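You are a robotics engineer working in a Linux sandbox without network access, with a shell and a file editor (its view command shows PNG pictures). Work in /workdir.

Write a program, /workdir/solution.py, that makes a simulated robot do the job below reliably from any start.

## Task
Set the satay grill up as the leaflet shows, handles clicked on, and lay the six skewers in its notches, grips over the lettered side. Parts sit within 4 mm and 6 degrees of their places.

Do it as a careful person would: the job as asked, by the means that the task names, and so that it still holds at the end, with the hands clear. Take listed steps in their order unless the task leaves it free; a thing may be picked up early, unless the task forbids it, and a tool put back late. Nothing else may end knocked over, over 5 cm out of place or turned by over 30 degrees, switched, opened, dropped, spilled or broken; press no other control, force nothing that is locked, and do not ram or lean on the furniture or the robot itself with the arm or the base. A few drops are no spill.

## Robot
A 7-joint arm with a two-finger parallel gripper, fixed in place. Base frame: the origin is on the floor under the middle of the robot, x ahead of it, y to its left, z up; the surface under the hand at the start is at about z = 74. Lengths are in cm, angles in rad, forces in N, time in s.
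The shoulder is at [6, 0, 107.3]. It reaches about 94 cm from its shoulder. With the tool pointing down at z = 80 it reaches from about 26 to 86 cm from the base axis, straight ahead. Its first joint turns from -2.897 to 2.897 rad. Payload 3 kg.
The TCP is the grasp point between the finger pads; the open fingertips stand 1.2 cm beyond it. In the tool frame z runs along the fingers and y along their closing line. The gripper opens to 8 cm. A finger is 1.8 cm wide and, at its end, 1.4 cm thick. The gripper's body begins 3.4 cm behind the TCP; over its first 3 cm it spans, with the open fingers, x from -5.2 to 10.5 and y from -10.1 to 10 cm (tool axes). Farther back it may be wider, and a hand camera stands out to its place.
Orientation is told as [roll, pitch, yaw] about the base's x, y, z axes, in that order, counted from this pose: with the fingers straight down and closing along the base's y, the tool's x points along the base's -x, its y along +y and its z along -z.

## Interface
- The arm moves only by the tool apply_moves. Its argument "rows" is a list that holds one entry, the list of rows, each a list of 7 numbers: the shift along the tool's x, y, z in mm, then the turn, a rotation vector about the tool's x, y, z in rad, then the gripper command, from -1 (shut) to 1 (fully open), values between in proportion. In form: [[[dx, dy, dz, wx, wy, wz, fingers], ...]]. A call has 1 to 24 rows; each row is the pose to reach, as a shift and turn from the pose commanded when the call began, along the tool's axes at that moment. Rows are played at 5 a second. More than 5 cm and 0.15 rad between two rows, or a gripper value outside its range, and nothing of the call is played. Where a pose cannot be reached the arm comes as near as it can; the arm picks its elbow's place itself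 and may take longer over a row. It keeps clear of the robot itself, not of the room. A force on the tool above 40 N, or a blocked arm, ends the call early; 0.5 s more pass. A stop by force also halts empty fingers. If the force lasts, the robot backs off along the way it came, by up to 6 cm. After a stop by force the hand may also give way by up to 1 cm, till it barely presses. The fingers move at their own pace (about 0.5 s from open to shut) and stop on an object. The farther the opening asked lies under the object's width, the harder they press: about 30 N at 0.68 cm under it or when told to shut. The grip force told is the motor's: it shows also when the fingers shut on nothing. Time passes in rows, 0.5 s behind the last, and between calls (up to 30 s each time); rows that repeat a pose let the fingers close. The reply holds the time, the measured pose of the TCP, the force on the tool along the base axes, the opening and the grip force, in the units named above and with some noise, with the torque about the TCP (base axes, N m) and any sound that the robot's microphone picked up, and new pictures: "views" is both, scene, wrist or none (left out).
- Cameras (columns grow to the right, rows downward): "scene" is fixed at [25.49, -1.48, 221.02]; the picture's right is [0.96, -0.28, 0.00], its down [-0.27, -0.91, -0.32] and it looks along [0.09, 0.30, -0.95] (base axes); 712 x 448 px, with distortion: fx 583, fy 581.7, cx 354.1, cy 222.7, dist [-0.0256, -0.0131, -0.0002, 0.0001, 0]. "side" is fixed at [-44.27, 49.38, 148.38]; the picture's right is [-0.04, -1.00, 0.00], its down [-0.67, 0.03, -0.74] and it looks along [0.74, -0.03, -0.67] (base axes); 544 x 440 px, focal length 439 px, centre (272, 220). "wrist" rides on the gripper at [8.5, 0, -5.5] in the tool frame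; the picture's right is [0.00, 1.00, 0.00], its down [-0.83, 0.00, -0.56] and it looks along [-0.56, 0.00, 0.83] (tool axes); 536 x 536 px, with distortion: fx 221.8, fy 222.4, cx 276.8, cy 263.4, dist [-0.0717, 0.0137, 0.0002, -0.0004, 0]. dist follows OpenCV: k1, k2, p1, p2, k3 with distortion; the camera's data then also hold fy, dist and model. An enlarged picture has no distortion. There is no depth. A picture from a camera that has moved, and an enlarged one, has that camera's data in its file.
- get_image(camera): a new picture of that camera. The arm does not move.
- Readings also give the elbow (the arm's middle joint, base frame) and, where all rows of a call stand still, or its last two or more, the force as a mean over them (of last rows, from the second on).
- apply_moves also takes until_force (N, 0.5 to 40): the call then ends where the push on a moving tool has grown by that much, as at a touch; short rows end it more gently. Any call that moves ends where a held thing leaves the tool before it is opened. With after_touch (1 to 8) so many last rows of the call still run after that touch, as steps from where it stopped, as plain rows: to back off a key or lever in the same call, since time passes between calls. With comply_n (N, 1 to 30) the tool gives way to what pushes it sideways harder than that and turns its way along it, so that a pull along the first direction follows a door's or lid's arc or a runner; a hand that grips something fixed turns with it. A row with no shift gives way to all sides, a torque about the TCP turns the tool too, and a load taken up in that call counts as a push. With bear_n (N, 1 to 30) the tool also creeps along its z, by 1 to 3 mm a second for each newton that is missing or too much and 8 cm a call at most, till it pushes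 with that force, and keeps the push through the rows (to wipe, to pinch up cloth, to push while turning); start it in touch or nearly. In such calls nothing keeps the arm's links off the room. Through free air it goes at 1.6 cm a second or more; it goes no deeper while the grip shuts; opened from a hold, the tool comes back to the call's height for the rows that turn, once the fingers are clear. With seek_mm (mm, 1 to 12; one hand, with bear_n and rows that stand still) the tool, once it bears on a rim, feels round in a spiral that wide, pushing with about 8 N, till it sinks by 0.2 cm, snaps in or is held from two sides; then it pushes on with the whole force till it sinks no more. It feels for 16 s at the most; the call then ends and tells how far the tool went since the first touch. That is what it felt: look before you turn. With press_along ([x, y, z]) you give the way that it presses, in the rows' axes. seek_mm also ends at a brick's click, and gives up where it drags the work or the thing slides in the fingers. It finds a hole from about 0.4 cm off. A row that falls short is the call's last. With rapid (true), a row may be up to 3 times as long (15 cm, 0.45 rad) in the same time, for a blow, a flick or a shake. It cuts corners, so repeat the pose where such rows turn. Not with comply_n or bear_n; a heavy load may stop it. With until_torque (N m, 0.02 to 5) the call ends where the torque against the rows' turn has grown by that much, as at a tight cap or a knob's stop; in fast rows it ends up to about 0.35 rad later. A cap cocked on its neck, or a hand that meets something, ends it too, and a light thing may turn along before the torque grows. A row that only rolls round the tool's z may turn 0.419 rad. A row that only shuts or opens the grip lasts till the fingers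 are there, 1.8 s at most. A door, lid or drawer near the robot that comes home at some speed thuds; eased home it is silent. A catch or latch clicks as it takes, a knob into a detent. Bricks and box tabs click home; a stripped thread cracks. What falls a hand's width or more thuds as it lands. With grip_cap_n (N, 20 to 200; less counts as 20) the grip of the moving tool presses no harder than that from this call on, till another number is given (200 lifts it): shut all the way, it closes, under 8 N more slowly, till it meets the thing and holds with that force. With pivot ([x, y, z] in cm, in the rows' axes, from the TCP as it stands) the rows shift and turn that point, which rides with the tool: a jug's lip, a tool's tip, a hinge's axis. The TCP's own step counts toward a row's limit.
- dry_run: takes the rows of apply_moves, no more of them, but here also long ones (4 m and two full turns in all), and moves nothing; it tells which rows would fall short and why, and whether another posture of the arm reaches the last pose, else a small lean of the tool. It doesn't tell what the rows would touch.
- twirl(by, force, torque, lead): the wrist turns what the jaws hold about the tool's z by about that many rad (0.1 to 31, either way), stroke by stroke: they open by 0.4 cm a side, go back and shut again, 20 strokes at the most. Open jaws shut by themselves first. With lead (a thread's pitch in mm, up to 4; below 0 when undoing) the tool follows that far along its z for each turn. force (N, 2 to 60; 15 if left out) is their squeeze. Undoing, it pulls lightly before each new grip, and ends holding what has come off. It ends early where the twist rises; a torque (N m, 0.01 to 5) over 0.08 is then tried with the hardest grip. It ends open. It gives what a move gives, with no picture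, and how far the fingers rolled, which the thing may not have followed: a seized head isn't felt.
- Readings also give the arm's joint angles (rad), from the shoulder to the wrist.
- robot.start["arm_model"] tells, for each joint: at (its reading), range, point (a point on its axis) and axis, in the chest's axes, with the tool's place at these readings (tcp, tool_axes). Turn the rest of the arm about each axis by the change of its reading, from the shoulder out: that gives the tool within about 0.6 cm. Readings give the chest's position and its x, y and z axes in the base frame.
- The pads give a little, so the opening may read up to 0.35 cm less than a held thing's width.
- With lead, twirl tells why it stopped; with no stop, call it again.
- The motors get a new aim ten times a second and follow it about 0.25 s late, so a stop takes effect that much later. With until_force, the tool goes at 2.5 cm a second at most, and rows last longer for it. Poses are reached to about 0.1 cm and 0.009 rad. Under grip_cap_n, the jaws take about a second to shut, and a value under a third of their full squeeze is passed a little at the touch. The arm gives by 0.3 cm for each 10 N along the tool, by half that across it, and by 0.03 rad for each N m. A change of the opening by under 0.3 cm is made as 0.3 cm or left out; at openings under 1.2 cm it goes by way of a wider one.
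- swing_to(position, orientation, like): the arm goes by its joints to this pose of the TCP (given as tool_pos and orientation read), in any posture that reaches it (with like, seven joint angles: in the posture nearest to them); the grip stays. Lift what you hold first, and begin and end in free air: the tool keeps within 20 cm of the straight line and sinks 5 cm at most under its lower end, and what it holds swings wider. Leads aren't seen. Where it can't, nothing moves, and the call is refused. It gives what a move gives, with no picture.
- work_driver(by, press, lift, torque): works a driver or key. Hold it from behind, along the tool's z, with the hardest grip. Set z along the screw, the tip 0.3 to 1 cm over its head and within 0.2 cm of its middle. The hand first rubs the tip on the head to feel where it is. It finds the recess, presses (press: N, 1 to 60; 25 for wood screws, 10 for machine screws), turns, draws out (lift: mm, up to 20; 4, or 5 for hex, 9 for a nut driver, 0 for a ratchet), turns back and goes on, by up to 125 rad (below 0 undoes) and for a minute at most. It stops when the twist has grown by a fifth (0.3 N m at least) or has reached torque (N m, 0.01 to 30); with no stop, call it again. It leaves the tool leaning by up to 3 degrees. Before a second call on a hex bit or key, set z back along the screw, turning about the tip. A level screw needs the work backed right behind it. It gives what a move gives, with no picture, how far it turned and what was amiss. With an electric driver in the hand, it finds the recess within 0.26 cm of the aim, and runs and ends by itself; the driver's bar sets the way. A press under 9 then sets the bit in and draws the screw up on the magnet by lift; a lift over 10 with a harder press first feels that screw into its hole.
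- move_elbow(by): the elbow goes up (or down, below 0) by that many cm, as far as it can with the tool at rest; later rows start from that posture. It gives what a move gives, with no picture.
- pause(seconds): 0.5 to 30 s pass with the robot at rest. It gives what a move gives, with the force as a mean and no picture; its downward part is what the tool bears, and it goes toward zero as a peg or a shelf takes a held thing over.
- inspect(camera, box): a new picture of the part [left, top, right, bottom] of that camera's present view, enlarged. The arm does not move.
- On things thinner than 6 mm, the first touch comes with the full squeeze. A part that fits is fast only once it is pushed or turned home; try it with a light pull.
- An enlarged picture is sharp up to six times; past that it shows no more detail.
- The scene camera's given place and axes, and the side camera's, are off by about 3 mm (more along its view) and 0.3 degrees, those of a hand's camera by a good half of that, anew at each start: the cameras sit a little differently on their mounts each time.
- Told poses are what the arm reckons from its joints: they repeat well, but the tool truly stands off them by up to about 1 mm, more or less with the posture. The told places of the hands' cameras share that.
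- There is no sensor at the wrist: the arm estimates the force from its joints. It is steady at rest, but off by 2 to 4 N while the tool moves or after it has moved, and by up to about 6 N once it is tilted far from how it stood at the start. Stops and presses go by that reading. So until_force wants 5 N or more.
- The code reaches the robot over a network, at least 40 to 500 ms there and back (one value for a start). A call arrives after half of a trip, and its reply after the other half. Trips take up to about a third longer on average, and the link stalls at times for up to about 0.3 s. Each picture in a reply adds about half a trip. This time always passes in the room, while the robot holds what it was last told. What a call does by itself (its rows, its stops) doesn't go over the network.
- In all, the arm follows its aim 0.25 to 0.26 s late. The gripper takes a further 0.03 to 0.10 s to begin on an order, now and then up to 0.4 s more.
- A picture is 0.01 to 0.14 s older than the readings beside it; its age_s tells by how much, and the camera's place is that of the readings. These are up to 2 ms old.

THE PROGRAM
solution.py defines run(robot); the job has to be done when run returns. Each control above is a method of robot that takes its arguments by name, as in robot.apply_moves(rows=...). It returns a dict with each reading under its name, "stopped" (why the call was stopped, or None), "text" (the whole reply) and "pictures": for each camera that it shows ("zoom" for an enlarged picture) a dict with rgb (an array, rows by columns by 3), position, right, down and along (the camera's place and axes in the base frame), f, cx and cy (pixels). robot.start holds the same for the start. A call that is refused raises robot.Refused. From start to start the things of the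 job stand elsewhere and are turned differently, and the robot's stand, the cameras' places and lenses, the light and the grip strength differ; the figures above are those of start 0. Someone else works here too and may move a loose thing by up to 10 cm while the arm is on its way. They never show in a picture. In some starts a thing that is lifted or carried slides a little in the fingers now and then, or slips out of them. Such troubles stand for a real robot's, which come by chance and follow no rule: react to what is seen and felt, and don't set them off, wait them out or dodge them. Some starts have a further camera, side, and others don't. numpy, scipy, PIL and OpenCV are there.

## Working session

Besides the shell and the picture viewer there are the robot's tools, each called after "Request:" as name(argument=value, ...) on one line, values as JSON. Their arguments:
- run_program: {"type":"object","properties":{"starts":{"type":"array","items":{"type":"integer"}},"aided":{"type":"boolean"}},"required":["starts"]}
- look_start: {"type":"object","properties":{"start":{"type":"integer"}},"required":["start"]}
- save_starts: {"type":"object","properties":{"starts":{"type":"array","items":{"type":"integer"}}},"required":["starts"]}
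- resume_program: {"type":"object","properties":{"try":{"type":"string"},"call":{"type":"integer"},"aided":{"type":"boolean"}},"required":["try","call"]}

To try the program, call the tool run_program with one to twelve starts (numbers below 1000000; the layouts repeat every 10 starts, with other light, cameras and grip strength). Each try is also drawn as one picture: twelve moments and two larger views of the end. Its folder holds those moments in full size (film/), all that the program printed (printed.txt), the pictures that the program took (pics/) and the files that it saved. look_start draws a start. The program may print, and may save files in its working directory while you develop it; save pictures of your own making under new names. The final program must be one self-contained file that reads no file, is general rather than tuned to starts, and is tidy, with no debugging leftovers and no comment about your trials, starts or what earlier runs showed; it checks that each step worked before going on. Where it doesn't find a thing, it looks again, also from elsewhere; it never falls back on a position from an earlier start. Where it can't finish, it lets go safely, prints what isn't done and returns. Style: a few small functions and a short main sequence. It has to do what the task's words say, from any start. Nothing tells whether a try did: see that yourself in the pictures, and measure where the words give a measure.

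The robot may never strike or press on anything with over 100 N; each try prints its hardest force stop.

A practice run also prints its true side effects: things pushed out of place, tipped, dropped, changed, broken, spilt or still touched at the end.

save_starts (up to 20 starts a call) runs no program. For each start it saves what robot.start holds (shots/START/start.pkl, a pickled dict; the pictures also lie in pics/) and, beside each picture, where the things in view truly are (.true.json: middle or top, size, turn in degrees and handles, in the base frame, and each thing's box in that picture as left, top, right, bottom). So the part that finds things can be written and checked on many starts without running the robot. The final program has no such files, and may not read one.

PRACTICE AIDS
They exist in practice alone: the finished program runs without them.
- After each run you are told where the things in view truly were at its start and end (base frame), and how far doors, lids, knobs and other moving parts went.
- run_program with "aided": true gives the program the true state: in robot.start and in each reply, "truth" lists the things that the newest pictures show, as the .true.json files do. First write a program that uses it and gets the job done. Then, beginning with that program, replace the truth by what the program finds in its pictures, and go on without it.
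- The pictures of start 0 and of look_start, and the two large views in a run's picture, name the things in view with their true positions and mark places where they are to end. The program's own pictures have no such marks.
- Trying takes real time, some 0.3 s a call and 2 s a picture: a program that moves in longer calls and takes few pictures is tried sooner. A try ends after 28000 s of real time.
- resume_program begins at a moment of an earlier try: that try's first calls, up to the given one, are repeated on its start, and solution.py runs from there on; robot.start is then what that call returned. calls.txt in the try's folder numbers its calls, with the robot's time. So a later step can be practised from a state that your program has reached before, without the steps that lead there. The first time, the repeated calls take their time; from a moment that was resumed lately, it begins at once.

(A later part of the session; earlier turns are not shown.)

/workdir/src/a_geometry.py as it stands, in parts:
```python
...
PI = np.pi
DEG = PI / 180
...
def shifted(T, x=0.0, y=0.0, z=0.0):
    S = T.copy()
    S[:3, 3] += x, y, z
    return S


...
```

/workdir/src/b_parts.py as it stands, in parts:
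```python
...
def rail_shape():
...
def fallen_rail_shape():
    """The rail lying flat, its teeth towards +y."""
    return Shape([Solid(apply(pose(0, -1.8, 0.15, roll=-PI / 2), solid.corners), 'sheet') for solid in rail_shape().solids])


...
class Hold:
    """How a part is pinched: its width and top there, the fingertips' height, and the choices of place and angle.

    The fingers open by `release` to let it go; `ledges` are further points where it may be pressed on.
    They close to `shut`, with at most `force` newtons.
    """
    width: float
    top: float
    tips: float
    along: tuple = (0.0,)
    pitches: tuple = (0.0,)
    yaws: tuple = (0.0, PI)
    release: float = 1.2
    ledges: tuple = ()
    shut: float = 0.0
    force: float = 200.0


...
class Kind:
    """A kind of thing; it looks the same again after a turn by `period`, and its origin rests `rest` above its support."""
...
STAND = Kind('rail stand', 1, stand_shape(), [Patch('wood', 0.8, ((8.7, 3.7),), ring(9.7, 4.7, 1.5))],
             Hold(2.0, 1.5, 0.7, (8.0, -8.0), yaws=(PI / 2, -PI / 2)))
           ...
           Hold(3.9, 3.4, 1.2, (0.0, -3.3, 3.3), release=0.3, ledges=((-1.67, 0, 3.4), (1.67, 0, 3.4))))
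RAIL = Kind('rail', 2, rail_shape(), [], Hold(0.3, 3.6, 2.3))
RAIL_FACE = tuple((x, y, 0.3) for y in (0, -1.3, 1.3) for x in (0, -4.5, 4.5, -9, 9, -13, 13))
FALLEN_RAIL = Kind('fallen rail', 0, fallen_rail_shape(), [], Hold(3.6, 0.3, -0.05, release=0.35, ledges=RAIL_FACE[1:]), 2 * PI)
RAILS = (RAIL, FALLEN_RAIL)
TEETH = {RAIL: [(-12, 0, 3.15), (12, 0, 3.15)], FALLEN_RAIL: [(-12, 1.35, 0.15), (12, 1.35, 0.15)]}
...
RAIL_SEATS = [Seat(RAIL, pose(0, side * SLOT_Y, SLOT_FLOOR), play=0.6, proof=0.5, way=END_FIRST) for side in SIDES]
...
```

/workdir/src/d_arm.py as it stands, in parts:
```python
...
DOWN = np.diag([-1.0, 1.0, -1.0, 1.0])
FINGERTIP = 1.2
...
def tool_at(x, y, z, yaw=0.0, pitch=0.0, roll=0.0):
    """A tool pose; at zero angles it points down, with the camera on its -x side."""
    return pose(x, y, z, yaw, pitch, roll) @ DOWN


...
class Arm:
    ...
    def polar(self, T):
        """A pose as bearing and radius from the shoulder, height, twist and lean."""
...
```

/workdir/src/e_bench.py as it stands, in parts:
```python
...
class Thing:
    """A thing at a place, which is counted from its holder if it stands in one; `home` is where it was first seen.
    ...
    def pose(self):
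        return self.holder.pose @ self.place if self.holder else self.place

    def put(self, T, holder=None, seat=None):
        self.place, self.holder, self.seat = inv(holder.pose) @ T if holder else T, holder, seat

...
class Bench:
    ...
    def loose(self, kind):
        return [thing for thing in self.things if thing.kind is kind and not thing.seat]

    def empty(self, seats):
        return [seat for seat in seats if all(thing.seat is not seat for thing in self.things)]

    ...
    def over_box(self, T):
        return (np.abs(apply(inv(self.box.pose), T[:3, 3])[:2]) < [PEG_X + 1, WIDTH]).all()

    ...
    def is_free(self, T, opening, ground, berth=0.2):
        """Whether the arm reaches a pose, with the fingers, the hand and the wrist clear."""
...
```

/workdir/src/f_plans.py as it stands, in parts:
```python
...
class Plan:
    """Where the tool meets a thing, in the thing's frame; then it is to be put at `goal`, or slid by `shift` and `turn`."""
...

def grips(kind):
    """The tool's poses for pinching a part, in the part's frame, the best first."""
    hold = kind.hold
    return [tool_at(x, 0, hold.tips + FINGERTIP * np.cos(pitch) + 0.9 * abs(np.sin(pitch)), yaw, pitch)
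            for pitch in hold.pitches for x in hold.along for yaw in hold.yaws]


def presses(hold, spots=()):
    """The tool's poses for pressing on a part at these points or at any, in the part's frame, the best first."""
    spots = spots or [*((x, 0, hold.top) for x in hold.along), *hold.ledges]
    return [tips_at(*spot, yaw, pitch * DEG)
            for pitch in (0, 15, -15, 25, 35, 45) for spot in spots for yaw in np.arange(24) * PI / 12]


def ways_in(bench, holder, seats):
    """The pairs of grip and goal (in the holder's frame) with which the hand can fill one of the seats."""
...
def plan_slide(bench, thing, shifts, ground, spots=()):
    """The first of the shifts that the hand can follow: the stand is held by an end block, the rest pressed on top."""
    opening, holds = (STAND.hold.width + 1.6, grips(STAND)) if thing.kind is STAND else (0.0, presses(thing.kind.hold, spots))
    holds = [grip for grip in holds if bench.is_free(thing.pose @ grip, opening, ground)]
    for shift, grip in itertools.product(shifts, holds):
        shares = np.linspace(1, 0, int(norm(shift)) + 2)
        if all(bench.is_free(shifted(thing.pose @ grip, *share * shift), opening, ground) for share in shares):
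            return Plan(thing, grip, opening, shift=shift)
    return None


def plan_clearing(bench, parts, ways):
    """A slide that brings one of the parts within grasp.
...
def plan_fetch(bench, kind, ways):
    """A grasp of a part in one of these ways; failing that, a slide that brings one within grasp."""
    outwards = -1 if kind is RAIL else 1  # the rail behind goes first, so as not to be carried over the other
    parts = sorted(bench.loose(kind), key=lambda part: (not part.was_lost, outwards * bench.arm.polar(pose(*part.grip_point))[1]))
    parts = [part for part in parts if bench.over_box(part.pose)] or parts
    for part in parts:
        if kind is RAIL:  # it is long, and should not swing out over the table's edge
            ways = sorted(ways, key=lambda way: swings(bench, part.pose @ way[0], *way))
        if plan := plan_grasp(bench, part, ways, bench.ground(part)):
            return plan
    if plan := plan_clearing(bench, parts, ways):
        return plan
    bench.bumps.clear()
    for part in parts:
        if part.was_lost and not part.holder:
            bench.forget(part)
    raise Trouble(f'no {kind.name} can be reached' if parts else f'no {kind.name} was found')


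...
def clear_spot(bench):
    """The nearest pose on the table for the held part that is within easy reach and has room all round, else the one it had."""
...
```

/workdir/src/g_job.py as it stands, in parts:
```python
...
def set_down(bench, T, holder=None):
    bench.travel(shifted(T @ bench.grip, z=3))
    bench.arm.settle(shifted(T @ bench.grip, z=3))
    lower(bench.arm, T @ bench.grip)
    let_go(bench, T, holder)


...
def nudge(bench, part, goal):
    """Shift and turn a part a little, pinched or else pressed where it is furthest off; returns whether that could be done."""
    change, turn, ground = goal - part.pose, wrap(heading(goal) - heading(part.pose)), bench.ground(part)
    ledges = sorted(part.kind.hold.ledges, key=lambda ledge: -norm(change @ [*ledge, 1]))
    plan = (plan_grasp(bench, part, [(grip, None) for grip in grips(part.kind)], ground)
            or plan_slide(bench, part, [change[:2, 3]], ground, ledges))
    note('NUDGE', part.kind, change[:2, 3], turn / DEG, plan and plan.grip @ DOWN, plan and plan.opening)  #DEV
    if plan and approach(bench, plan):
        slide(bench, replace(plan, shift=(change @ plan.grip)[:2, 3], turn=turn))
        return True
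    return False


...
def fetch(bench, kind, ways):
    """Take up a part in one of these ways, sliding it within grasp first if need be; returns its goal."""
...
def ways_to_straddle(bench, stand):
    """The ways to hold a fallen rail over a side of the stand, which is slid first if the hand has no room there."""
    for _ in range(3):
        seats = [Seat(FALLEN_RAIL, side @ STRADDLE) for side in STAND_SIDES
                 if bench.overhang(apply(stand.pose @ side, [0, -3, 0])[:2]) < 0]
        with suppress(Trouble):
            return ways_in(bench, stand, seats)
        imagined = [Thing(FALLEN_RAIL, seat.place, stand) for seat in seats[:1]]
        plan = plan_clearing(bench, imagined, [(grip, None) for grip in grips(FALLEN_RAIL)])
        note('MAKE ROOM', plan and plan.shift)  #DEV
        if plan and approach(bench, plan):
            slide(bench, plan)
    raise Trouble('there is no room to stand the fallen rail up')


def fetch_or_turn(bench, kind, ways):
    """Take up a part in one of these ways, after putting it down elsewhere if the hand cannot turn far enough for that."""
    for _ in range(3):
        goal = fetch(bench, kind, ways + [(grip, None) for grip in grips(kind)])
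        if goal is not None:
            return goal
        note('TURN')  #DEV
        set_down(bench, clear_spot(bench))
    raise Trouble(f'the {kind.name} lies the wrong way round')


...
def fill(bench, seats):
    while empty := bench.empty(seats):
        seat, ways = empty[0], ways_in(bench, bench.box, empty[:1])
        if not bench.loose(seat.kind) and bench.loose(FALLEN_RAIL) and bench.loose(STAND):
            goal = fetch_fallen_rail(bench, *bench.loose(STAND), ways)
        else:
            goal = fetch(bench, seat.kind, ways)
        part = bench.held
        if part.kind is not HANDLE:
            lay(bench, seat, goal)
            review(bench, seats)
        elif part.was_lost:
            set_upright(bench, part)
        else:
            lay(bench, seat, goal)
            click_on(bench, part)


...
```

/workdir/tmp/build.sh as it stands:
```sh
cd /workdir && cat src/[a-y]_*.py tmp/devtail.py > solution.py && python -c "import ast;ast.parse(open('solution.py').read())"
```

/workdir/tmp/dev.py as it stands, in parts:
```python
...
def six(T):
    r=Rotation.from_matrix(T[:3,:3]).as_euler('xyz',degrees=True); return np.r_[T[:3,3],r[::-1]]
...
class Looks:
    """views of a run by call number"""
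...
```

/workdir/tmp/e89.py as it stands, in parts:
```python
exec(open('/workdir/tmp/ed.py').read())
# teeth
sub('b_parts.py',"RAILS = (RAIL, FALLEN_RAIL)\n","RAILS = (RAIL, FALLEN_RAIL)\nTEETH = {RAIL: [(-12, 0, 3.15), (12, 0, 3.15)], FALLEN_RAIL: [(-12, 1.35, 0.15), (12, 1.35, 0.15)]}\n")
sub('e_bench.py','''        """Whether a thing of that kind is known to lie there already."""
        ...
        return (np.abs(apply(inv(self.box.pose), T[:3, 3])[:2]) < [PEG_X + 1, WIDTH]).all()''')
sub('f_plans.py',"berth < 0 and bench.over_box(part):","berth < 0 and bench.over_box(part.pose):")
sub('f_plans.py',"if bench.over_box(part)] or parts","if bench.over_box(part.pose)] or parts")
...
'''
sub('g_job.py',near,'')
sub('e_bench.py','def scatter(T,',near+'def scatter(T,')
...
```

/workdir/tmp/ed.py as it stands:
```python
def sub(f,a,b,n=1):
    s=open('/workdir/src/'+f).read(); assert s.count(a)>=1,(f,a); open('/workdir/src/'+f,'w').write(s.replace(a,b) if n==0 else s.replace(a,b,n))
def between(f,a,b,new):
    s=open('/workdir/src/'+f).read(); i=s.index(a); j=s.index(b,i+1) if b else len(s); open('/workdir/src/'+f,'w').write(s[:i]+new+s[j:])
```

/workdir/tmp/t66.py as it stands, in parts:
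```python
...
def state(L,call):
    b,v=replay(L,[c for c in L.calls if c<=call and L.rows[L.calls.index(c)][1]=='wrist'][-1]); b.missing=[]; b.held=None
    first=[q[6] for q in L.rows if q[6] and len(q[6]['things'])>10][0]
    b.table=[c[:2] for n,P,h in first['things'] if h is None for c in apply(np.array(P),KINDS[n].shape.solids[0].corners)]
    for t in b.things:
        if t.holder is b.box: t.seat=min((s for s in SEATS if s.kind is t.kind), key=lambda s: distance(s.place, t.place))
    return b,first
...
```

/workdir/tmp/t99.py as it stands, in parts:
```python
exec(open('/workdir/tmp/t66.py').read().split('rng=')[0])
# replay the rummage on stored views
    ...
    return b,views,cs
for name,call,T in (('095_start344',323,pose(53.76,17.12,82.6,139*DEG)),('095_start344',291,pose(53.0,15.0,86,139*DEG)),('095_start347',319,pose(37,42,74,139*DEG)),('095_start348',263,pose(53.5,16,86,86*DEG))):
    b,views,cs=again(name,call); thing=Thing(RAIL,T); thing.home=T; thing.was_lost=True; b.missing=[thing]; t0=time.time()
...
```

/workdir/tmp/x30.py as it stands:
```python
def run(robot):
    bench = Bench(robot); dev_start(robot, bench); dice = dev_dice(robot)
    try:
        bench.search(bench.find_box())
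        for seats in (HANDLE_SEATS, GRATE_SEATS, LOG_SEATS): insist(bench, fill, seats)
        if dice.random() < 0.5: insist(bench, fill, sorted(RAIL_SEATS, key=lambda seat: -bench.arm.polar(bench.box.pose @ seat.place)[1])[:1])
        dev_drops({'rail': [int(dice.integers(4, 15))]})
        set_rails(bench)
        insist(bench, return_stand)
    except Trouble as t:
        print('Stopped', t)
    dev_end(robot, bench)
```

```bash
cd /workdir; cat > tmp/e90.py <<'EOF'
exec(open('/workdir/tmp/ed.py').read())
sub('b_parts.py',"""RAIL = Kind('rail', 2, rail_shape(), [], Hold(0.3, 3.6, 2.3))
RAIL_FACE = tuple((x, y, 0.3) for y in (0, -1.3, 1.3) for x in (0, -4.5, 4.5, -9, 9, -13, 13))
FALLEN_RAIL = Kind('fallen rail', 0, fallen_rail_shape(), [], Hold(3.6, 0.3, -0.05, release=0.35, ledges=RAIL_FACE[1:]), 2 * PI)
""","""TOOTH_X = (-4.5, 4.5, -9, 9, -13, 13)
RAIL = Kind('rail', 2, rail_shape(), [], Hold(0.3, 3.6, 2.3, ledges=tuple((x, 0, 3.6) for x in TOOTH_X)))
FALLEN_RAIL = Kind('fallen rail', 0, fallen_rail_shape(), [],
                   Hold(3.6, 0.3, -0.05, release=0.35, ledges=tuple(itertools.product(TOOTH_X, (0, -1.3, 1.3), [0.3]))), 2 * PI)
""")
sub('b_parts.py',"`ledges` are further points where it may be pressed on.","`ledges` are further points by which it may be slid.")
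sub('f_plans.py','''def grips(kind):
    """The tool's poses for pinching a part, in the part's frame, the best first."""
    hold = kind.hold
    return [tool_at(x, 0, hold.tips + FINGERTIP * np.cos(pitch) + 0.9 * abs(np.sin(pitch)), yaw, pitch)
            for pitch in hold.pitches for x in hold.along for yaw in hold.yaws]
''','''def grips(kind, ledges=()):
    """The tool's poses for pinching a part at its usual places or at these ledges, in the part's frame, the best first."""
    hold = kind.hold
    return [tool_at(x, 0, hold.tips + FINGERTIP * np.cos(pitch) + 0.9 * abs(np.sin(pitch)), yaw, pitch)
            for pitch in hold.pitches for x in [*hold.along, *(x for x, _, _ in ledges)] for yaw in hold.yaws]


def any_way(kind):
    """The grips of a part, each paired with no goal."""
    return [(grip, None) for grip in grips(kind)]
''')
sub('f_plans.py','''    """The first of the shifts that the hand can follow: the stand is held by an end block, the rest pressed on top."""
    opening, holds = (STAND.hold.width + 1.6, grips(STAND)) if thing.kind is STAND else (0.0, presses(thing.kind.hold, spots))
    holds = [grip for grip in holds if bench.is_free(thing.pose @ grip, opening, ground)]
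    for shift, grip in itertools.product(shifts, holds):
        shares = np.linspace(1, 0, int(norm(shift)) + 2)
        if all(bench.is_free(shifted(thing.pose @ grip, *share * shift), opening, ground) for share in shares):
            return Plan(thing, grip, opening, shift=shift)
    return None
''','''    """The first of the shifts that the hand can follow: it pinches the stand, and if it can a rail; it presses on the rest."""
    kind, hold = thing.kind, thing.kind.hold
    for opening, holds in ((hold.width + 1.6, grips(kind, hold.ledges) if kind in (STAND, RAIL) else []),
                           (0.0, [] if kind is STAND else presses(hold, spots))):
        holds = [grip for grip in holds if bench.is_free(thing.pose @ grip, opening, ground)]
        for shift, grip in itertools.product(shifts, holds):
            shares = np.linspace(1, 0, int(norm(shift)) + 2)
            if all(bench.is_free(shifted(thing.pose @ grip, *share * shift), opening, ground) for share in shares):
                return Plan(thing, grip, opening, shift=shift)
    return None
''')
sub('f_plans.py','''    """A grasp of a part in one of these ways; failing that, a slide that brings one within grasp."""''',
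'''    """A grasp of a part in one of these ways; else a slide that brings one within grasp, or a fallen rail out of the way."""''')
sub('f_plans.py','''    if plan := plan_clearing(bench, parts, ways):
''','''    fallen = bench.loose(FALLEN_RAIL) if parts and kind is RAIL else []
    if plan := plan_clearing(bench, parts, ways) or plan_clearing(bench, fallen, any_way(FALLEN_RAIL)):
''')
sub('g_job.py',"[(grip, None) for grip in grips(part.kind)]","any_way(part.kind)")
sub('g_job.py',"[(grip, None) for grip in grips(FALLEN_RAIL)]","any_way(FALLEN_RAIL)")
sub('g_job.py',"ways + [(grip, None) for grip in grips(kind)]","ways + any_way(kind)")
sub('g_job.py','''    while empty := bench.empty(seats):
''','''    while empty := bench.empty(seats):
        if bench.loose(RAIL) and any(bench.over_box(rail.pose) for rail in bench.loose(FALLEN_RAIL)):
            fetch(bench, FALLEN_RAIL, any_way(FALLEN_RAIL))
            set_down(bench, clear_spot(bench))
''')
EOF
python3 tmp/e90.py; cat > tmp/t100.py <<'EOF'
exec(open('/workdir/tmp/t66.py').read().split('rng=')[0])
for name,call in (('096_start355',338),('096_start357',306),('096_start357',291),('096_start351',287),('096_start356',293),('096_start353',283),('096_start350',338),('095_start347',301),('096_start359',330)):
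    L=Looks(name); b,first=state(L,call+2 if call+2 in L.calls else call); t0=time.time()
    if not [t for t in b.things if t.kind in RAILS and not t.holder]:
        k,T={'096_start355':(RAIL,pose(35.4,41.0,74.05,-41.75*DEG)),'096_start357':(FALLEN_RAIL,pose(30.77,36.56,75.73,137.47*DEG))}[name]
        b.things.append(Thing(k,T,was_lost=True))
    print(name,call,[(t.kind.name,six(inv(b.box.pose)@t.pose)[[0,1,2,3]].round(1)) for t in b.things if t.kind in (*RAILS,STAND)])
    seats=sorted(RAIL_SEATS, key=lambda seat: -b.arm.polar(b.box.pose @ seat.place)[1])
    for k in range(4):
        try:
            if b.loose(RAIL) and any(b.over_box(r.pose) for r in b.loose(FALLEN_RAIL)): p=plan_fetch(b,FALLEN_RAIL,any_way(FALLEN_RAIL))
            else: p=plan_fetch(b,RAIL,ways_in(b,b.box,b.empty(seats)[:1]))
        except Trouble as t: print('    ',t); break
        print('    ',p.thing.kind.name,six(p.grip@DOWN)[[0,1,3,4]],p.opening,None if p.shift is None else (b.box.pose[:2,:2].T@p.shift).round(1),round(time.time()-t0))
        if p.shift is None: break
        p.thing.put(shifted(p.thing.pose,*p.shift))
EOF
python3 tmp/t100.py
```

```text
096_start355 338 [('rail stand', array([-24.2, -14.4,   0.1, 176. ])), ('rail', array([  0. ,   6.3,   8.2, 180. ])), ('rail', array([-9.2, -8.3,  0. , -1.6]))]
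     rail [-13.   0.  30.   0.] 0.0 [-20.    0.6] 1
     rail [  0.   0. 180.   0.] 1.9000000000000001 None 1
096_start357 306 [('rail stand', array([ -1.4, -16.6,   0. , 172.5])), ('rail', array([ -1.1, -14.4,   0.5, 172.5])), ('fallen rail', array([ -0.7, -16.9,   1.7, 173.6]))]
     fallen rail [   0.    0. -120.    0.] 0.0 [ 2.  -4.6] 3
     rail stand [  8.   0. -90.   0.] 3.6 [-20.   -0.9] 3
     rail [0. 0. 0. 0.] 1.9000000000000001 None 3
096_start357 291 [('rail stand', array([ -1.4, -16.7,   0. , 172.5])), ('rail', array([ -1.1, -14.5,   0.6, 172.5])), ('fallen rail', array([ -0.7, -16.9,   1.7, 173.6]))]
     fallen rail [   0.    0. -120.    0.] 0.0 [ 2.  -4.6] 3
     rail stand [  8.   0. -90.   0.] 3.6 [-20.   -0.9] 3
     rail [0. 0. 0. 0.] 1.9000000000000001 None 3Traceback (most recent call last):
  File "/workdir/tmp/t100.py", line 5, in <module>
    k,T={'096_start355':(RAIL,pose(35.4,41.0,74.05,-41.75*DEG)),'096_start357':(FALLEN_RAIL,pose(30.77,36.56,75.73,137.47*DEG))}[name]
        ~~~~~~~~~~~~~~~~~~~~~~~~~~~~~~~~~~~~~~~~~~~~~~~~~~~~~~~~~~~~~~~~~~~~~~~~~~~~~~~~~~~~~~~~~~~~~~~~~~~~~~~~~~~~~~~~~~~~~~~~^^^^^^
KeyError: '096_start351'
```

```bash
cd /workdir; python3 - <<'EOF'
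s=open('/workdir/tmp/t100.py').read()
s=s.replace("(('096_start355',338),('096_start357',306),('096_start357',291),('096_start351',287),('096_start356',293),('096_start353',283),('096_start350',338),('095_start347',301),('096_start359',330))","(('096_start351',283),('096_start356',289),('096_start353',279),('096_start350',334),('095_start347',297),('096_start359',326))")
s=s.replace("k,T={","k,T={'096_start351':(RAIL,pose(42.17,32.41,74.03,131.86*DEG)),'096_start356':(RAIL,pose(27.15,39.94,74.03,135.85*DEG)),'095_start347':(RAIL,pose(36.69,41.95,74.01,139.4*DEG)),'096_start359':(FALLEN_RAIL,pose(42.29,48.58,82.35,-43.44*DEG)),")
open('/workdir/tmp/t100.py','w').write(s)
EOF
python3 tmp/t100.py
```

```text
096_start351 283 [('rail stand', array([ -19.6,  -18.8,    0. , -178.9])), ('rail', array([  0. ,   6.3,   8.2, 180. ])), ('rail', array([ -8.4, -10.6,  -0.1, 179.5]))]
     rail [13.  0.  0.  0.] 1.9000000000000001 [-15.    0.1] 0
     rail [0. 0. 0. 0.] 1.9000000000000001 None 1
096_start356 289 [('rail stand', array([-21.8, -17.5,   0. , 175.9])), ('rail', array([  0. ,   6.3,   8.2, 180. ])), ('rail', array([-10.2, -10.2,  -0. , 178.3]))]
     rail [13.  0.  0.  0.] 1.9000000000000001 [-13.    0.4] 0
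     rail [0. 0. 0. 0.] 1.9000000000000001 None 0
096_start353 279 [('rail stand', array([ -21. ,  -17.7,    0. , -179.8])), ('rail', array([  0. ,   6.3,   8.2, 180. ])), ('rail', array([ -18. ,  -10.6,   -0. , -179.4]))]
     rail [4.5 0.  0.  0. ] 1.9000000000000001 [-4.7 -1.8] 0
     rail [0. 0. 0. 0.] 1.9000000000000001 None 0
096_start350 334 [('rail stand', array([ -22.1,  -17. ,    0.1, -175.5])), ('rail', array([  0. ,   6.3,   8.2, 180. ])), ('rail', array([ -17.9,   -8.2,    0. , -177.2]))]
     rail [9. 0. 0. 0.] 1.9000000000000001 [-4.4 -4.1] 0
     rail [0. 0. 0. 0.] 1.9000000000000001 None 0
095_start347 297 [('rail stand', array([  1.2, -23.2,   0.1, 172.2])), ('rail', array([  0. ,  -6.3,   8.2, 180. ])), ('rail', array([  1. ,  -9. ,   0. , 175.9]))]
     rail [-9.   -0.31 90.   25.  ] 0.0 [-24.   -6.8] 0
     rail [0. 0. 0. 0.] 1.9000000000000001 None 0
096_start359 326 [('rail stand', array([-3. , 23.8,  0. , -0.3])), ('rail', array([-2.9, 26. ,  0.5, -0.3])), ('fallen rail', array([ -0. ,  -4. ,   8.3, 180. ]))]
     no fallen rail can be reached
```

```bash
cd /workdir; sh tmp/build.sh; cat tmp/x30.py >> solution.py; python3 -c "import ast;ast.parse(open('solution.py').read())"; cp -r src old/src_v13
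```

```text
(no output)
```

Request:
run_program(starts=[360,361,362,363,364,365,366,367,368,369], aided=true)

```text
start 360: the program ran to its end; ended at 650 s after 378 calls; force stops 0; side effects: none; picture: runs/097_start360/film.png
truly, at the start (base frame, cm): grill firebox middle [39.8, 41.1, 79.1], turned -46.0 degrees; fire grate middle [20.2, 57.0, 76.2], turned 46.0 degrees; charcoal log middle [9.3, 65.1, 75.7], turned 103.0 degrees; charcoal log middle [36.2, 80.6, 75.7], turned 87.0 degrees; charcoal log middle [12.3, 75.1, 75.7], turned -147.0 degrees; charcoal log middle [23.5, 80.1, 75.7], turned 25.0 degrees; notched rail middle [27.5, 29.0, 76.3], turned -41.0 degrees; notched rail middle [30.3, 32.3, 76.3], turned -41.0 degrees; shrimp skewer middle [47.5, 7.2, 75.4], turned -123.0 degrees; vegetable skewer middle [72.4, 19.7, 75.6], turned -150.0 degrees; shrimp skewer middle [56.6, 9.7, 75.5], turned 45.0 degrees; shrimp skewer middle [60.2, 13.3, 75.5], turned 45.0 degrees; vegetable skewer middle [67.7, 38.6, 74.8], turned -143.0 degrees; shrimp skewer middle [63.8, 16.9, 75.5], turned 45.0 degrees; grill handle middle [-5.2, 65.8, 75.2], turned -88.0 degrees; grill handle middle [3.4, 53.8, 75.2], turned 150.0 degrees
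truly, at the end (base frame, cm): grill firebox middle [39.8, 41.1, 79.1], turned -46.0 degrees; fire grate middle [39.8, 41.2, 80.4], turned -45.0 degrees; charcoal log middle [33.2, 47.8, 80.5], turned 134.0 degrees; charcoal log middle [42.5, 38.6, 80.5], turned -46.0 degrees; charcoal log middle [46.3, 34.4, 80.5], turned 134.0 degrees; charcoal log middle [37.0, 43.9, 80.5], turned -46.0 degrees; notched rail middle [35.4, 36.6, 84.0], turned -46.0 degrees; notched rail middle [44.2, 45.6, 84.0], turned -46.0 degrees; shrimp skewer middle [47.5, 7.2, 75.4], turned -123.0 degrees; vegetable skewer middle [72.4, 19.7, 75.6], turned -150.0 degrees; shrimp skewer middle [56.6, 9.7, 75.5], turned 45.0 degrees; shrimp skewer middle [60.2, 13.3, 75.5], turned 45.0 degrees; vegetable skewer middle [67.7, 38.6, 74.8], turned -143.0 degrees; shrimp skewer middle [63.8, 16.9, 75.5], turned 45.0 degrees; grill handle middle [51.2, 29.5, 81.7], turned -45.0 degrees; grill handle middle [28.4, 52.8, 81.7], turned 133.0 degrees
Trying again: the arm was stopped on its way (stopped in row 6: the held thing left the tool; the commanded pose is now the measured one)
Trying again: the arm was stopped on its way (None)

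start 361: the program ran to its end; ended at 747 s after 395 calls; force stops 0; side effects: none; picture: runs/097_start361/film.png
truly, at the start (base frame, cm): grill firebox middle [55.6, 33.3, 79.1], turned -47.0 degrees; fire grate middle [35.1, 54.7, 76.2], turned 60.0 degrees; charcoal log middle [18.4, 62.1, 75.7], turned -41.0 degrees; charcoal log middle [37.6, 77.9, 75.7], turned -71.0 degrees; charcoal log middle [22.8, 72.0, 75.7], turned 49.0 degrees; charcoal log middle [55.1, 50.7, 75.7], turned -134.0 degrees; notched rail middle [42.2, 22.3, 76.3], turned -46.0 degrees; notched rail middle [45.4, 25.4, 76.3], turned -46.0 degrees; shrimp skewer middle [64.1, -4.0, 75.1], turned -128.0 degrees; vegetable skewer middle [81.6, 13.4, 75.6], turned 45.0 degrees; shrimp skewer middle [70.7, 2.6, 75.5], turned 45.0 degrees; shrimp skewer middle [74.4, 6.2, 75.5], turned 45.0 degrees; vegetable skewer middle [86.1, 15.4, 75.6], turned -132.0 degrees; shrimp skewer middle [78.0, 9.8, 75.5], turned 45.0 degrees; grill handle middle [9.8, 56.2, 75.2], turned 31.0 degrees; grill handle middle [18.1, 44.9, 75.2], turned 59.0 degrees
truly, at the end (base frame, cm): grill firebox middle [55.6, 33.3, 79.1], turned -47.0 degrees; fire grate middle [55.6, 33.2, 80.4], turned -47.0 degrees; charcoal log middle [49.3, 40.2, 80.5], turned 133.0 degrees; charcoal log middle [58.2, 30.4, 80.5], turned -47.0 degrees; charcoal log middle [61.9, 26.4, 80.5], turned -47.0 degrees; charcoal log middle [53.0, 36.2, 80.5], turned 132.0 degrees; notched rail middle [51.1, 28.9, 84.0], turned -47.0 degrees; notched rail middle [60.4, 37.5, 84.0], turned -47.0 degrees; shrimp skewer middle [64.1, -4.0, 75.1], turned -128.0 degrees; vegetable skewer middle [81.6, 13.4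, 75.6], turned 45.0 degrees; shrimp skewer middle [70.7, 2.6, 75.5], turned 45.0 degrees; shrimp skewer middle [74.4, 6.2, 75.5], turned 45.0 degrees; vegetable skewer middle [86.1, 15.4, 75.6], turned -132.0 degrees; shrimp skewer middle [78.0, 9.8, 75.5], turned 45.0 degrees; grill handle middle [66.6, 21.3, 81.7], turned -47.0 degrees; grill handle middle [44.6, 45.3, 81.7], turned -48.0 degrees
Trying again: the arm was stopped on its way (None)
Trying again: no rail can be reached

start 362: the program ran to its end; ended at 690 s after 389 calls; force stops 0; side effects: none; picture: runs/097_start362/film.png
truly, at the start (base frame, cm): grill firebox middle [46.8, 34.4, 79.1], turned -51.0 degrees; fire grate middle [28.2, 53.8, 76.2], turned 49.0 degrees; charcoal log middle [5.3, 55.6, 75.7], turned -61.0 degrees; charcoal log middle [43.1, 79.4, 75.7], turned -140.0 degrees; charcoal log middle [37.4, 74.4, 75.7], turned -138.0 degrees; charcoal log middle [58.0, 48.3, 75.7], turned 3.0 degrees; notched rail middle [37.1, 17.5, 76.3], turned -50.0 degrees; notched rail middle [40.4, 20.3, 76.3], turned -50.0 degrees; shrimp skewer middle [58.3, -5.4, 75.1], turned -142.0 degrees; vegetable skewer middle [75.6, 11.9, 75.6], turned 40.0 degrees; shrimp skewer middle [63.8, 2.1, 75.5], turned 40.0 degrees; shrimp skewer middle [67.7, 5.4, 75.5], turned 40.0 degrees; vegetable skewer middle [72.2, 37.4, 74.8], turned -136.0 degrees; shrimp skewer middle [71.7, 8.7, 75.5], turned 40.0 degrees; grill handle middle [16.0, 39.3, 75.2], turned 79.0 degrees; grill handle middle [17.9, 60.5, 75.2], turned 118.0 degrees
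truly, at the end (base frame, cm): grill firebox middle [46.8, 34.4, 79.1], turned -51.0 degrees; fire grate middle [46.8, 34.4, 80.4], turned -51.0 degrees; charcoal log middle [40.9, 41.6, 80.5], turned -51.0 degrees; charcoal log middle [49.2, 31.3, 80.5], turned 128.0 degrees; charcoal log middle [44.4, 37.2, 80.5], turned 128.0 degrees; charcoal log middle [52.6, 27.2, 80.5], turned -51.0 degrees; notched rail middle [51.8, 38.3, 84.0], turned -51.0 degrees; notched rail middle [42.0, 30.4, 84.0], turned -52.0 degrees; shrimp skewer middle [58.3, -5.4, 75.1], turned -142.0 degrees; vegetable skewer middle [75.6, 11.9, 75.6], turned 40.0 degrees; shrimp skewer middle [63.8, 2.1, 75.5], turned 40.0 degrees; shrimp skewer middle [67.7, 5.4, 75.5], turned 40.0 degrees; vegetable skewer middle [72.2, 37.4, 74.8], turned -136.0 degrees; shrimp skewer middle [71.7, 8.7, 75.5], turned 40.0 degrees; grill handle middle [36.7, 47.1, 81.7], turned -52.0 degrees; grill handle middle [57.0, 21.7, 81.7], turned 128.0 degrees
Trying again: the arm was stopped on its way (None)
Trying again: the arm was stopped on its way (None)

start 363: the program ran to its end; ended at 1070 s after 460 calls; force stops 0; side effects: none; picture: runs/097_start363/film.png
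truly, at the start (base frame, cm): grill firebox middle [52.0, 14.6, 79.1], turned -92.0 degrees; fire grate middle [53.0, 41.7, 76.2], turned 0.0 degrees; charcoal log middle [44.5, 60.5, 75.7], turned -143.0 degrees; charcoal log middle [71.4, 32.0, 75.7], turned 77.0 degrees; charcoal log middle [56.3, 57.9, 75.7], turned -175.0 degrees; charcoal log middle [66.7, 57.7, 75.7], turned 74.0 degrees; notched rail middle [35.3, 18.3, 76.3], turned -91.0 degrees; notched rail middle [39.7, 18.2, 76.3], turned -91.0 degrees; shrimp skewer middle [36.0, -12.8, 75.5], turned 2.0 degrees; vegetable skewer middle [69.2, 13.7, 74.8], turned -163.0 degrees; shrimp skewer middle [42.3, -18.3, 75.5], turned -3.0 degrees; shrimp skewer middle [47.4, -18.5, 75.5], turned -3.0 degrees; vegetable skewer middle [60.3, -21.4, 75.6], turned 2.0 degrees; shrimp skewer middle [52.5, -18.7, 75.5], turned -3.0 degrees; grill handle middle [34.4, 48.6, 75.2], turned -21.0 degrees; grill handle middle [33.1, 63.1, 75.2], turned 53.0 degrees
truly, at the end (base frame, cm): grill firebox middle [52.0, 14.6, 79.1], turned -92.0 degrees; fire grate middle [52.1, 14.6, 80.4], turned -92.0 degrees; charcoal log middle [52.3, 24.0, 80.5], turned 88.0 degrees; charcoal log middle [51.8, 5.3, 80.5], turned -93.0 degrees; charcoal log middle [52.2, 18.5, 80.5], turned 89.0 degrees; charcoal log middle [52.0, 10.8, 80.5], turned -92.0 degrees; notched rail middle [58.4, 14.6, 84.0], turned -92.0 degrees; notched rail middle [45.7, 14.7, 84.0], turned 88.0 degrees; shrimp skewer middle [36.0, -12.8, 75.5], turned 2.0 degrees; vegetable skewer middle [69.2, 13.7, 74.8], turned -163.0 degrees; shrimp skewer middle [42.3, -18.3, 75.5], turned -3.0 degrees; shrimp skewer middle [47.4, -18.5, 75.5], turned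 -3.0 degrees; vegetable skewer middle [60.3, -21.4, 75.6], turned 2.0 degrees; shrimp skewer middle [52.5, -18.7, 75.5], turned -3.0 degrees; grill handle middle [52.5, 30.9, 81.7], turned -92.0 degrees; grill handle middle [51.6, -1.7, 81.7], turned -91.0 degrees
Trying again: the arm was stopped on its way (stopped in row 7: the held thing left the tool; the commanded pose is now the measured one)
Trying again: the arm was stopped on its way (stopped in row 3: the held thing left the tool; the commanded pose is now the measured one)
Trying again: the arm was stopped on its way (None)
Trying again: the arm was stopped on its way (stopped in row 3: the held thing left the tool; the commanded pose is now the measured one)

start 364: the program ran to its end; ended at 721 s after 360 calls; force stops 0; side effects: none; picture: runs/097_start364/film.png
truly, at the start (base frame, cm): grill firebox middle [58.7, 22.6, 79.1], turned -41.0 degrees; fire grate middle [37.7, 39.0, 76.2], turned 48.0 degrees; charcoal log middle [16.9, 55.0, 75.7], turned -80.0 degrees; charcoal log middle [42.0, 71.8, 75.7], turned -67.0 degrees; charcoal log middle [33.5, 63.1, 75.7], turned 123.0 degrees; charcoal log middle [29.2, 50.2, 75.7], turned -68.0 degrees; notched rail middle [42.2, 8.3, 76.3], turned -49.0 degrees; notched rail middle [45.5, 11.2, 76.3], turned -49.0 degrees; shrimp skewer middle [61.3, -14.3, 75.2], turned -135.0 degrees; vegetable skewer middle [82.6, -1.9, 75.6], turned 45.0 degrees; shrimp skewer middle [71.8, -12.7, 75.5], turned 45.0 degrees; shrimp skewer middle [75.4, -9.1, 75.5], turned 45.0 degrees; vegetable skewer middle [86.2, 1.7, 75.6], turned 45.0 degrees; shrimp skewer middle [79.0, -5.5, 75.5], turned 45.0 degrees; grill handle middle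 [13.9, 40.1, 75.2], turned -78.0 degrees; grill handle middle [25.9, 24.2, 75.2], turned -106.0 degrees
truly, at the end (base frame, cm): grill firebox middle [59.1, 23.0, 79.1], turned -40.0 degrees; fire grate middle [59.5, 23.3, 80.4], turned 138.0 degrees; charcoal log middle [66.5, 17.1, 80.5], turned 139.0 degrees; charcoal log middle [62.4, 20.7, 80.5], turned -41.0 degrees; charcoal log middle [56.6, 25.9, 80.5], turned 139.0 degrees; charcoal log middle [52.7, 29.7, 80.5], turned -42.0 degrees; notched rail middle [56.2, 17.9, 82.1], turned -40.0 degrees; notched rail middle [45.5, 11.2, 76.3], turned -49.0 degrees; shrimp skewer middle [61.3, -14.3, 75.2], turned -135.0 degrees; vegetable skewer middle [82.6, -1.9, 75.6], turned 45.0 degrees; shrimp skewer middle [71.8, -12.7, 75.5], turned 45.0 degrees; shrimp skewer middle [75.4, -9.1, 75.5], turned 45.0 degrees; vegetable skewer middle [86.2, 1.7, 75.6], turned 45.0 degrees; shrimp skewer middle [79.0, -5.5, 75.5], turned 45.0 degrees; grill handle middle [71.6, 12.5, 81.7], turned -40.0 degrees; grill handle middle [46.6, 33.5, 81.7], turned 140.0 degrees
Trying again: the arm was stopped on its way (stopped in row 3: the held thing left the tool; the commanded pose is now the measured one)
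Trying again: the arm was stopped on its way (None)
Trying again: the fingers met something beside the rail
Trying again: no rail can be reached
Trying again: the fallen rail was not caught
Trying again: no fallen rail can be reached
Trying again: the rail was not caught
Trying again: the rail was not caught
Trying again: the rail was not caught
Trying again: the rail was not caught
Stopped the rail was not caught

start 365: the program ran to its end; ended at 583 s after 355 calls; force stops 0; side effects: none; picture: runs/097_start365/film.png
truly, at the start (base frame, cm): grill firebox middle [47.7, 41.4, 79.1], turned -40.0 degrees; fire grate middle [31.5, 60.9, 76.2], turned 46.0 degrees; charcoal log middle [5.0, 70.5, 75.7], turned -13.0 degrees; charcoal log middle [19.4, 74.0, 75.7], turned -112.0 degrees; charcoal log middle [51.3, 59.7, 75.7], turned -41.0 degrees; charcoal log middle [44.1, 78.2, 75.7], turned -141.0 degrees; notched rail middle [33.6, 29.8, 76.3], turned -44.0 degrees; notched rail middle [36.6, 33.0, 76.3], turned -44.0 degrees; shrimp skewer middle [60.2, 1.9, 75.5], turned 45.0 degrees; vegetable skewer middle [74.5, 16.4, 75.6], turned 45.0 degrees; shrimp skewer middle [63.8, 5.5, 75.5], turned 45.0 degrees; shrimp skewer middle [67.3, 9.2, 75.5], turned 45.0 degrees; vegetable skewer middle [82.7, 22.6, 75.4], turned -103.0 degrees; shrimp skewer middle [70.9, 12.8, 75.5], turned 45.0 degrees; grill handle middle [9.2, 56.0, 75.2], turned 76.0 degrees; grill handle middle [18.1, 43.9, 75.2], turned 54.0 degrees
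truly, at the end (base frame, cm): grill firebox middle [47.7, 41.4, 79.1], turned -40.0 degrees; fire grate middle [47.8, 41.4, 80.4], turned -40.0 degrees; charcoal log middle [40.6, 47.4, 80.5], turned -40.0 degrees; charcoal log middle [44.7, 43.8, 80.5], turned 140.0 degrees; charcoal log middle [54.9, 35.4, 80.5], turned -40.0 degrees; charcoal log middle [50.7, 38.9, 80.5], turned 140.0 degrees; notched rail middle [43.6, 36.7, 84.0], turned -40.0 degrees; notched rail middle [51.8, 46.3, 84.0], turned -40.0 degrees; shrimp skewer middle [60.2, 1.9, 75.5], turned 45.0 degrees; vegetable skewer middle [74.5, 16.4, 75.6], turned 45.0 degrees; shrimp skewer middle [63.8, 5.5, 75.5], turned 45.0 degrees; shrimp skewer middle [67.3, 9.2, 75.5], turned 45.0 degrees; vegetable skewer middle [82.7, 22.6, 75.4], turned -103.0 degrees; shrimp skewer middle [70.9, 12.8, 75.5], turned 45.0 degrees; grill handle middle [60.2, 31.0, 81.7], turned -40.0 degrees; grill handle middle [35.2, 51.9, 81.7], turned -41.0 degrees
Trying again: the arm was stopped on its way (None)
Trying again: the arm was stopped on its way (stopped in row 4: the held thing left the tool; the commanded pose is now the measured one)

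start 366: the program ran to its end; ended at 729 s after 374 calls; force stops 1, the hardest at 40 N; side effects: none; picture: runs/097_start366/film.png
truly, at the start (base frame, cm): grill firebox middle [41.5, 40.5, 79.1], turned -42.0 degrees; fire grate middle [22.1, 59.9, 76.2], turned 45.0 degrees; charcoal log middle [3.5, 70.9, 75.7], turned -31.0 degrees; charcoal log middle [16.2, 75.3, 75.7], turned -101.0 degrees; charcoal log middle [37.6, 74.4, 75.7], turned -124.0 degrees; charcoal log middle [25.2, 83.9, 75.7], turned 138.0 degrees; notched rail middle [26.3, 30.0, 76.3], turned -47.0 degrees; notched rail middle [29.5, 33.0, 76.3], turned -47.0 degrees; shrimp skewer middle [50.6, 1.2, 75.2], turned 38.0 degrees; vegetable skewer middle [67.2, 19.7, 75.6], turned 47.0 degrees; shrimp skewer middle [56.7, 8.5, 75.5], turned 47.0 degrees; shrimp skewer middle [60.2, 12.2, 75.5], turned 47.0 degrees; vegetable skewer middle [62.1, 40.7, 74.8], turned -116.0 degrees; shrimp skewer middle [63.7, 15.9, 75.5], turned 47.0 degrees; grill handle middle [2.3, 54.5, 75.2], turned 54.0 degrees; grill handle middle [10.6, 44.1, 75.2], turned 67.0 degrees
truly, at the end (base frame, cm): grill firebox middle [41.5, 40.5, 79.1], turned -42.0 degrees; fire grate middle [41.5, 40.5, 80.4], turned -43.0 degrees; charcoal log middle [34.6, 46.8, 80.5], turned -42.0 degrees; charcoal log middle [48.4, 34.2, 80.5], turned 138.0 degrees; charcoal log middle [38.6, 43.0, 80.5], turned 138.0 degrees; charcoal log middle [44.3, 37.9, 80.5], turned 138.0 degrees; notched rail middle [37.3, 35.8, 84.0], turned -42.0 degrees; notched rail middle [45.7, 45.3, 84.0], turned -42.0 degrees; shrimp skewer middle [50.6, 1.2, 75.2], turned 38.0 degrees; vegetable skewer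 middle [67.2, 19.7, 75.6], turned 47.0 degrees; shrimp skewer middle [56.7, 8.5, 75.5], turned 47.0 degrees; shrimp skewer middle [60.2, 12.2, 75.5], turned 47.0 degrees; vegetable skewer middle [62.1, 40.7, 74.8], turned -116.0 degrees; shrimp skewer middle [63.7, 15.9, 75.5], turned 47.0 degrees; grill handle middle [53.5, 29.5, 81.7], turned -42.0 degrees; grill handle middle [29.4, 51.5, 81.7], turned -42.0 degrees
Trying again: the arm was stopped on its way (None)

start 367: the program ran to its end; ended at 931 s after 544 calls; force stops 3, the hardest at 41 N; side effects: none; picture: runs/097_start367/film.png
truly, at the start (base frame, cm): grill firebox middle [41.3, 49.9, 79.1], turned -36.0 degrees; fire grate middle [19.9, 65.1, 76.2], turned 44.0 degrees; charcoal log middle [-0.3, 80.8, 75.7], turned 137.0 degrees; charcoal log middle [16.7, 78.6, 75.7], turned 50.0 degrees; charcoal log middle [45.9, 65.3, 75.7], turned -144.0 degrees; charcoal log middle [30.0, 83.1, 75.7], turned 132.0 degrees; notched rail middle [28.7, 35.7, 76.3], turned -45.0 degrees; notched rail middle [31.8, 38.8, 76.3], turned -45.0 degrees; shrimp skewer middle [46.1, 13.1, 74.7], turned 46.0 degrees; vegetable skewer middle [68.1, 29.4, 75.6], turned 51.0 degrees; shrimp skewer middle [58.3, 13.1, 75.5], turned -129.0 degrees; shrimp skewer middle [61.7, 21.4, 75.5], turned 51.0 degrees; vegetable skewer middle [74.7, 31.7, 75.6], turned -138.0 degrees; shrimp skewer middle [64.9, 25.4, 75.5], turned 51.0 degrees; grill handle middle [2.3, 64.5, 75.2], turned 83.0 degrees; grill handle middle [10.4, 48.2, 75.2], turned -137.0 degrees
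truly, at the end (base frame, cm): grill firebox middle [41.3, 49.9, 79.1], turned -36.0 degrees; fire grate middle [41.3, 49.8, 80.4], turned -36.0 degrees; charcoal log middle [48.8, 44.3, 80.5], turned 145.0 degrees; charcoal log middle [33.7, 55.4, 80.5], turned 143.0 degrees; charcoal log middle [38.1, 52.2, 80.5], turned 144.0 degrees; charcoal log middle [44.4, 47.5, 80.5], turned 144.0 degrees; notched rail middle [45.1, 54.9, 84.0], turned -36.0 degrees; notched rail middle [37.4, 44.9, 84.0], turned -36.0 degrees; shrimp skewer middle [46.1, 13.1, 74.7], turned 46.0 degrees; vegetable skewer middle [68.4, 29.1, 75.6], turned 50.0 degrees; shrimp skewer middle [58.3, 13.1, 75.5], turned -130.0 degrees; shrimp skewer middle [61.8, 21.4, 75.5], turned 51.0 degrees; vegetable skewer middle [74.8, 31.6, 75.6], turned -139.0 degrees; shrimp skewer middle [65.0, 25.3, 75.5], turned 51.0 degrees; grill handle middle [54.4, 40.2, 81.7], turned -37.0 degrees; grill handle middle [28.2, 59.5, 81.7], turned 144.0 degrees
Trying again: a handle does not click on
Trying again: no handle could be brought within grasp
Trying again: the rail has slipped

start 368: the program ran to its end; ended at 674 s after 411 calls; force stops 0; side effects: none; picture: runs/097_start368/film.png
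truly, at the start (base frame, cm): grill firebox middle [60.0, 15.6, 79.1], turned -94.0 degrees; fire grate middle [58.0, 41.7, 76.2], turned 0.0 degrees; charcoal log middle [49.2, 54.0, 75.7], turned 0.0 degrees; charcoal log middle [55.0, 53.1, 75.7], turned -2.0 degrees; charcoal log middle [62.1, 55.5, 75.7], turned -3.0 degrees; charcoal log middle [73.2, 54.7, 75.7], turned -147.0 degrees; notched rail middle [41.4, 18.0, 76.3], turned -98.0 degrees; notched rail middle [45.8, 17.5, 76.3], turned -98.0 degrees; shrimp skewer middle [40.8, -17.7, 75.5], turned -1.0 degrees; vegetable skewer middle [61.2, -17.9, 75.6], turned -1.0 degrees; shrimp skewer middle [45.9, -17.8, 75.5], turned -1.0 degrees; shrimp skewer middle [51.0, -17.8, 75.5], turned -1.0 degrees; vegetable skewer middle [83.1, -12.5, 74.8], turned 163.0 degrees; shrimp skewer middle [56.1, -17.9, 75.5], turned -1.0 degrees; grill handle middle [57.9, 66.7, 75.2], turned 100.0 degrees; grill handle middle [40.5, 49.2, 75.2], turned 0.0 degrees
truly, at the end (base frame, cm): grill firebox middle [60.0, 15.6, 79.1], turned -94.0 degrees; fire grate middle [60.0, 15.6, 80.4], turned -94.0 degrees; charcoal log middle [60.6, 24.9, 80.5], turned -96.0 degrees; charcoal log middle [59.3, 6.3, 80.5], turned -95.0 degrees; charcoal log middle [60.2, 19.5, 80.5], turned -94.0 degrees; charcoal log middle [59.7, 11.8, 80.5], turned 86.0 degrees; notched rail middle [66.4, 15.3, 84.0], turned -94.0 degrees; notched rail middle [53.8, 16.0, 84.0], turned 86.0 degrees; shrimp skewer middle [40.8, -17.7, 75.5], turned -1.0 degrees; vegetable skewer middle [61.2, -17.9, 75.6], turned -1.0 degrees; shrimp skewer middle [45.9, -17.8, 75.5], turned -1.0 degrees; shrimp skewer middle [51.0, -17.8, 75.5], turned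 -1.0 degrees; vegetable skewer middle [83.1, -12.5, 74.8], turned 163.0 degrees; shrimp skewer middle [56.1, -17.9, 75.5], turned -1.0 degrees; grill handle middle [58.9, -0.7, 81.7], turned 87.0 degrees; grill handle middle [61.2, 31.8, 81.7], turned -95.0 degrees
Trying again: the arm was stopped on its way (None)

start 369: the program ran to its end; ended at 854 s after 434 calls; force stops 0; side effects: none; picture: runs/097_start369/film.png
truly, at the start (base frame, cm): grill firebox middle [39.6, 45.7, 79.1], turned 137.0 degrees; fire grate middle [15.9, 58.4, 76.2], turned 41.0 degrees; charcoal log middle [-11.6, 60.9, 75.7], turned 38.0 degrees; charcoal log middle [-1.9, 75.0, 75.7], turned 41.0 degrees; charcoal log middle [35.2, 78.9, 75.7], turned 78.0 degrees; charcoal log middle [17.1, 80.9, 75.7], turned -49.0 degrees; notched rail middle [23.8, 24.9, 76.3], turned -44.0 degrees; notched rail middle [26.9, 28.0, 76.3], turned -44.0 degrees; shrimp skewer middle [46.9, 5.8, 75.5], turned 45.0 degrees; vegetable skewer middle [61.2, 20.3, 75.6], turned 45.0 degrees; shrimp skewer middle [50.5, 9.4, 75.5], turned 45.0 degrees; shrimp skewer middle [54.0, 13.0, 75.5], turned 45.0 degrees; vegetable skewer middle [75.8, 29.5, 74.9], turned 101.0 degrees; shrimp skewer middle [57.6, 16.7, 75.5], turned 45.0 degrees; grill handle middle [6.2, 63.3, 75.2], turned 143.0 degrees; grill handle middle [21.5, 41.7, 75.2], turned -137.0 degrees
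truly, at the end (base frame, cm): grill firebox middle [39.6, 45.7, 79.1], turned 137.0 degrees; fire grate middle [39.6, 45.7, 80.4], turned 136.0 degrees; charcoal log middle [46.4, 39.4, 80.5], turned 136.0 degrees; charcoal log middle [32.8, 52.2, 80.5], turned 136.0 degrees; charcoal log middle [36.7, 48.4, 80.5], turned 138.0 degrees; charcoal log middle [42.4, 43.0, 80.5], turned 136.0 degrees; notched rail middle [28.0, 34.6, 74.1], turned -46.0 degrees; notched rail middle [43.8, 50.4, 84.0], turned -43.0 degrees; shrimp skewer middle [46.9, 5.8, 75.5], turned 45.0 degrees; vegetable skewer middle [61.2, 20.3, 75.6], turned 45.0 degrees; shrimp skewer middle [50.5, 9.4, 75.5], turned 45.0 degrees; shrimp skewer middle [54.0, 13.0, 75.5], turned 45.0 degrees; vegetable skewer middle [75.8, 29.5, 74.9], turned 101.0 degrees; shrimp skewer middle [57.6, 16.7, 75.5], turned 45.0 degrees; grill handle middle [51.4, 34.5, 81.7], turned -44.0 degrees; grill handle middle [27.7, 56.9, 81.7], turned -43.0 degrees
Trying again: the arm was stopped on its way (stopped in row 7: the held thing left the tool; the commanded pose is now the measured one)
Trying again: the arm was stopped on its way (None)
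Trying again: the rail is not where it was
Trying again: the rail was not felt
Trying again: the rail is not where it was
Trying again: no rail was found
Trying again: the arm was stopped on its way (stopped in row 9: the held thing left the tool; the commanded pose is now the measured one)
Trying again: the arm was stopped on its way (None)
Trying again: the arm was stopped on its way (None)
Trying again: the arm was stopped on its way (None)
Stopped the arm was stopped on its way (None)
```

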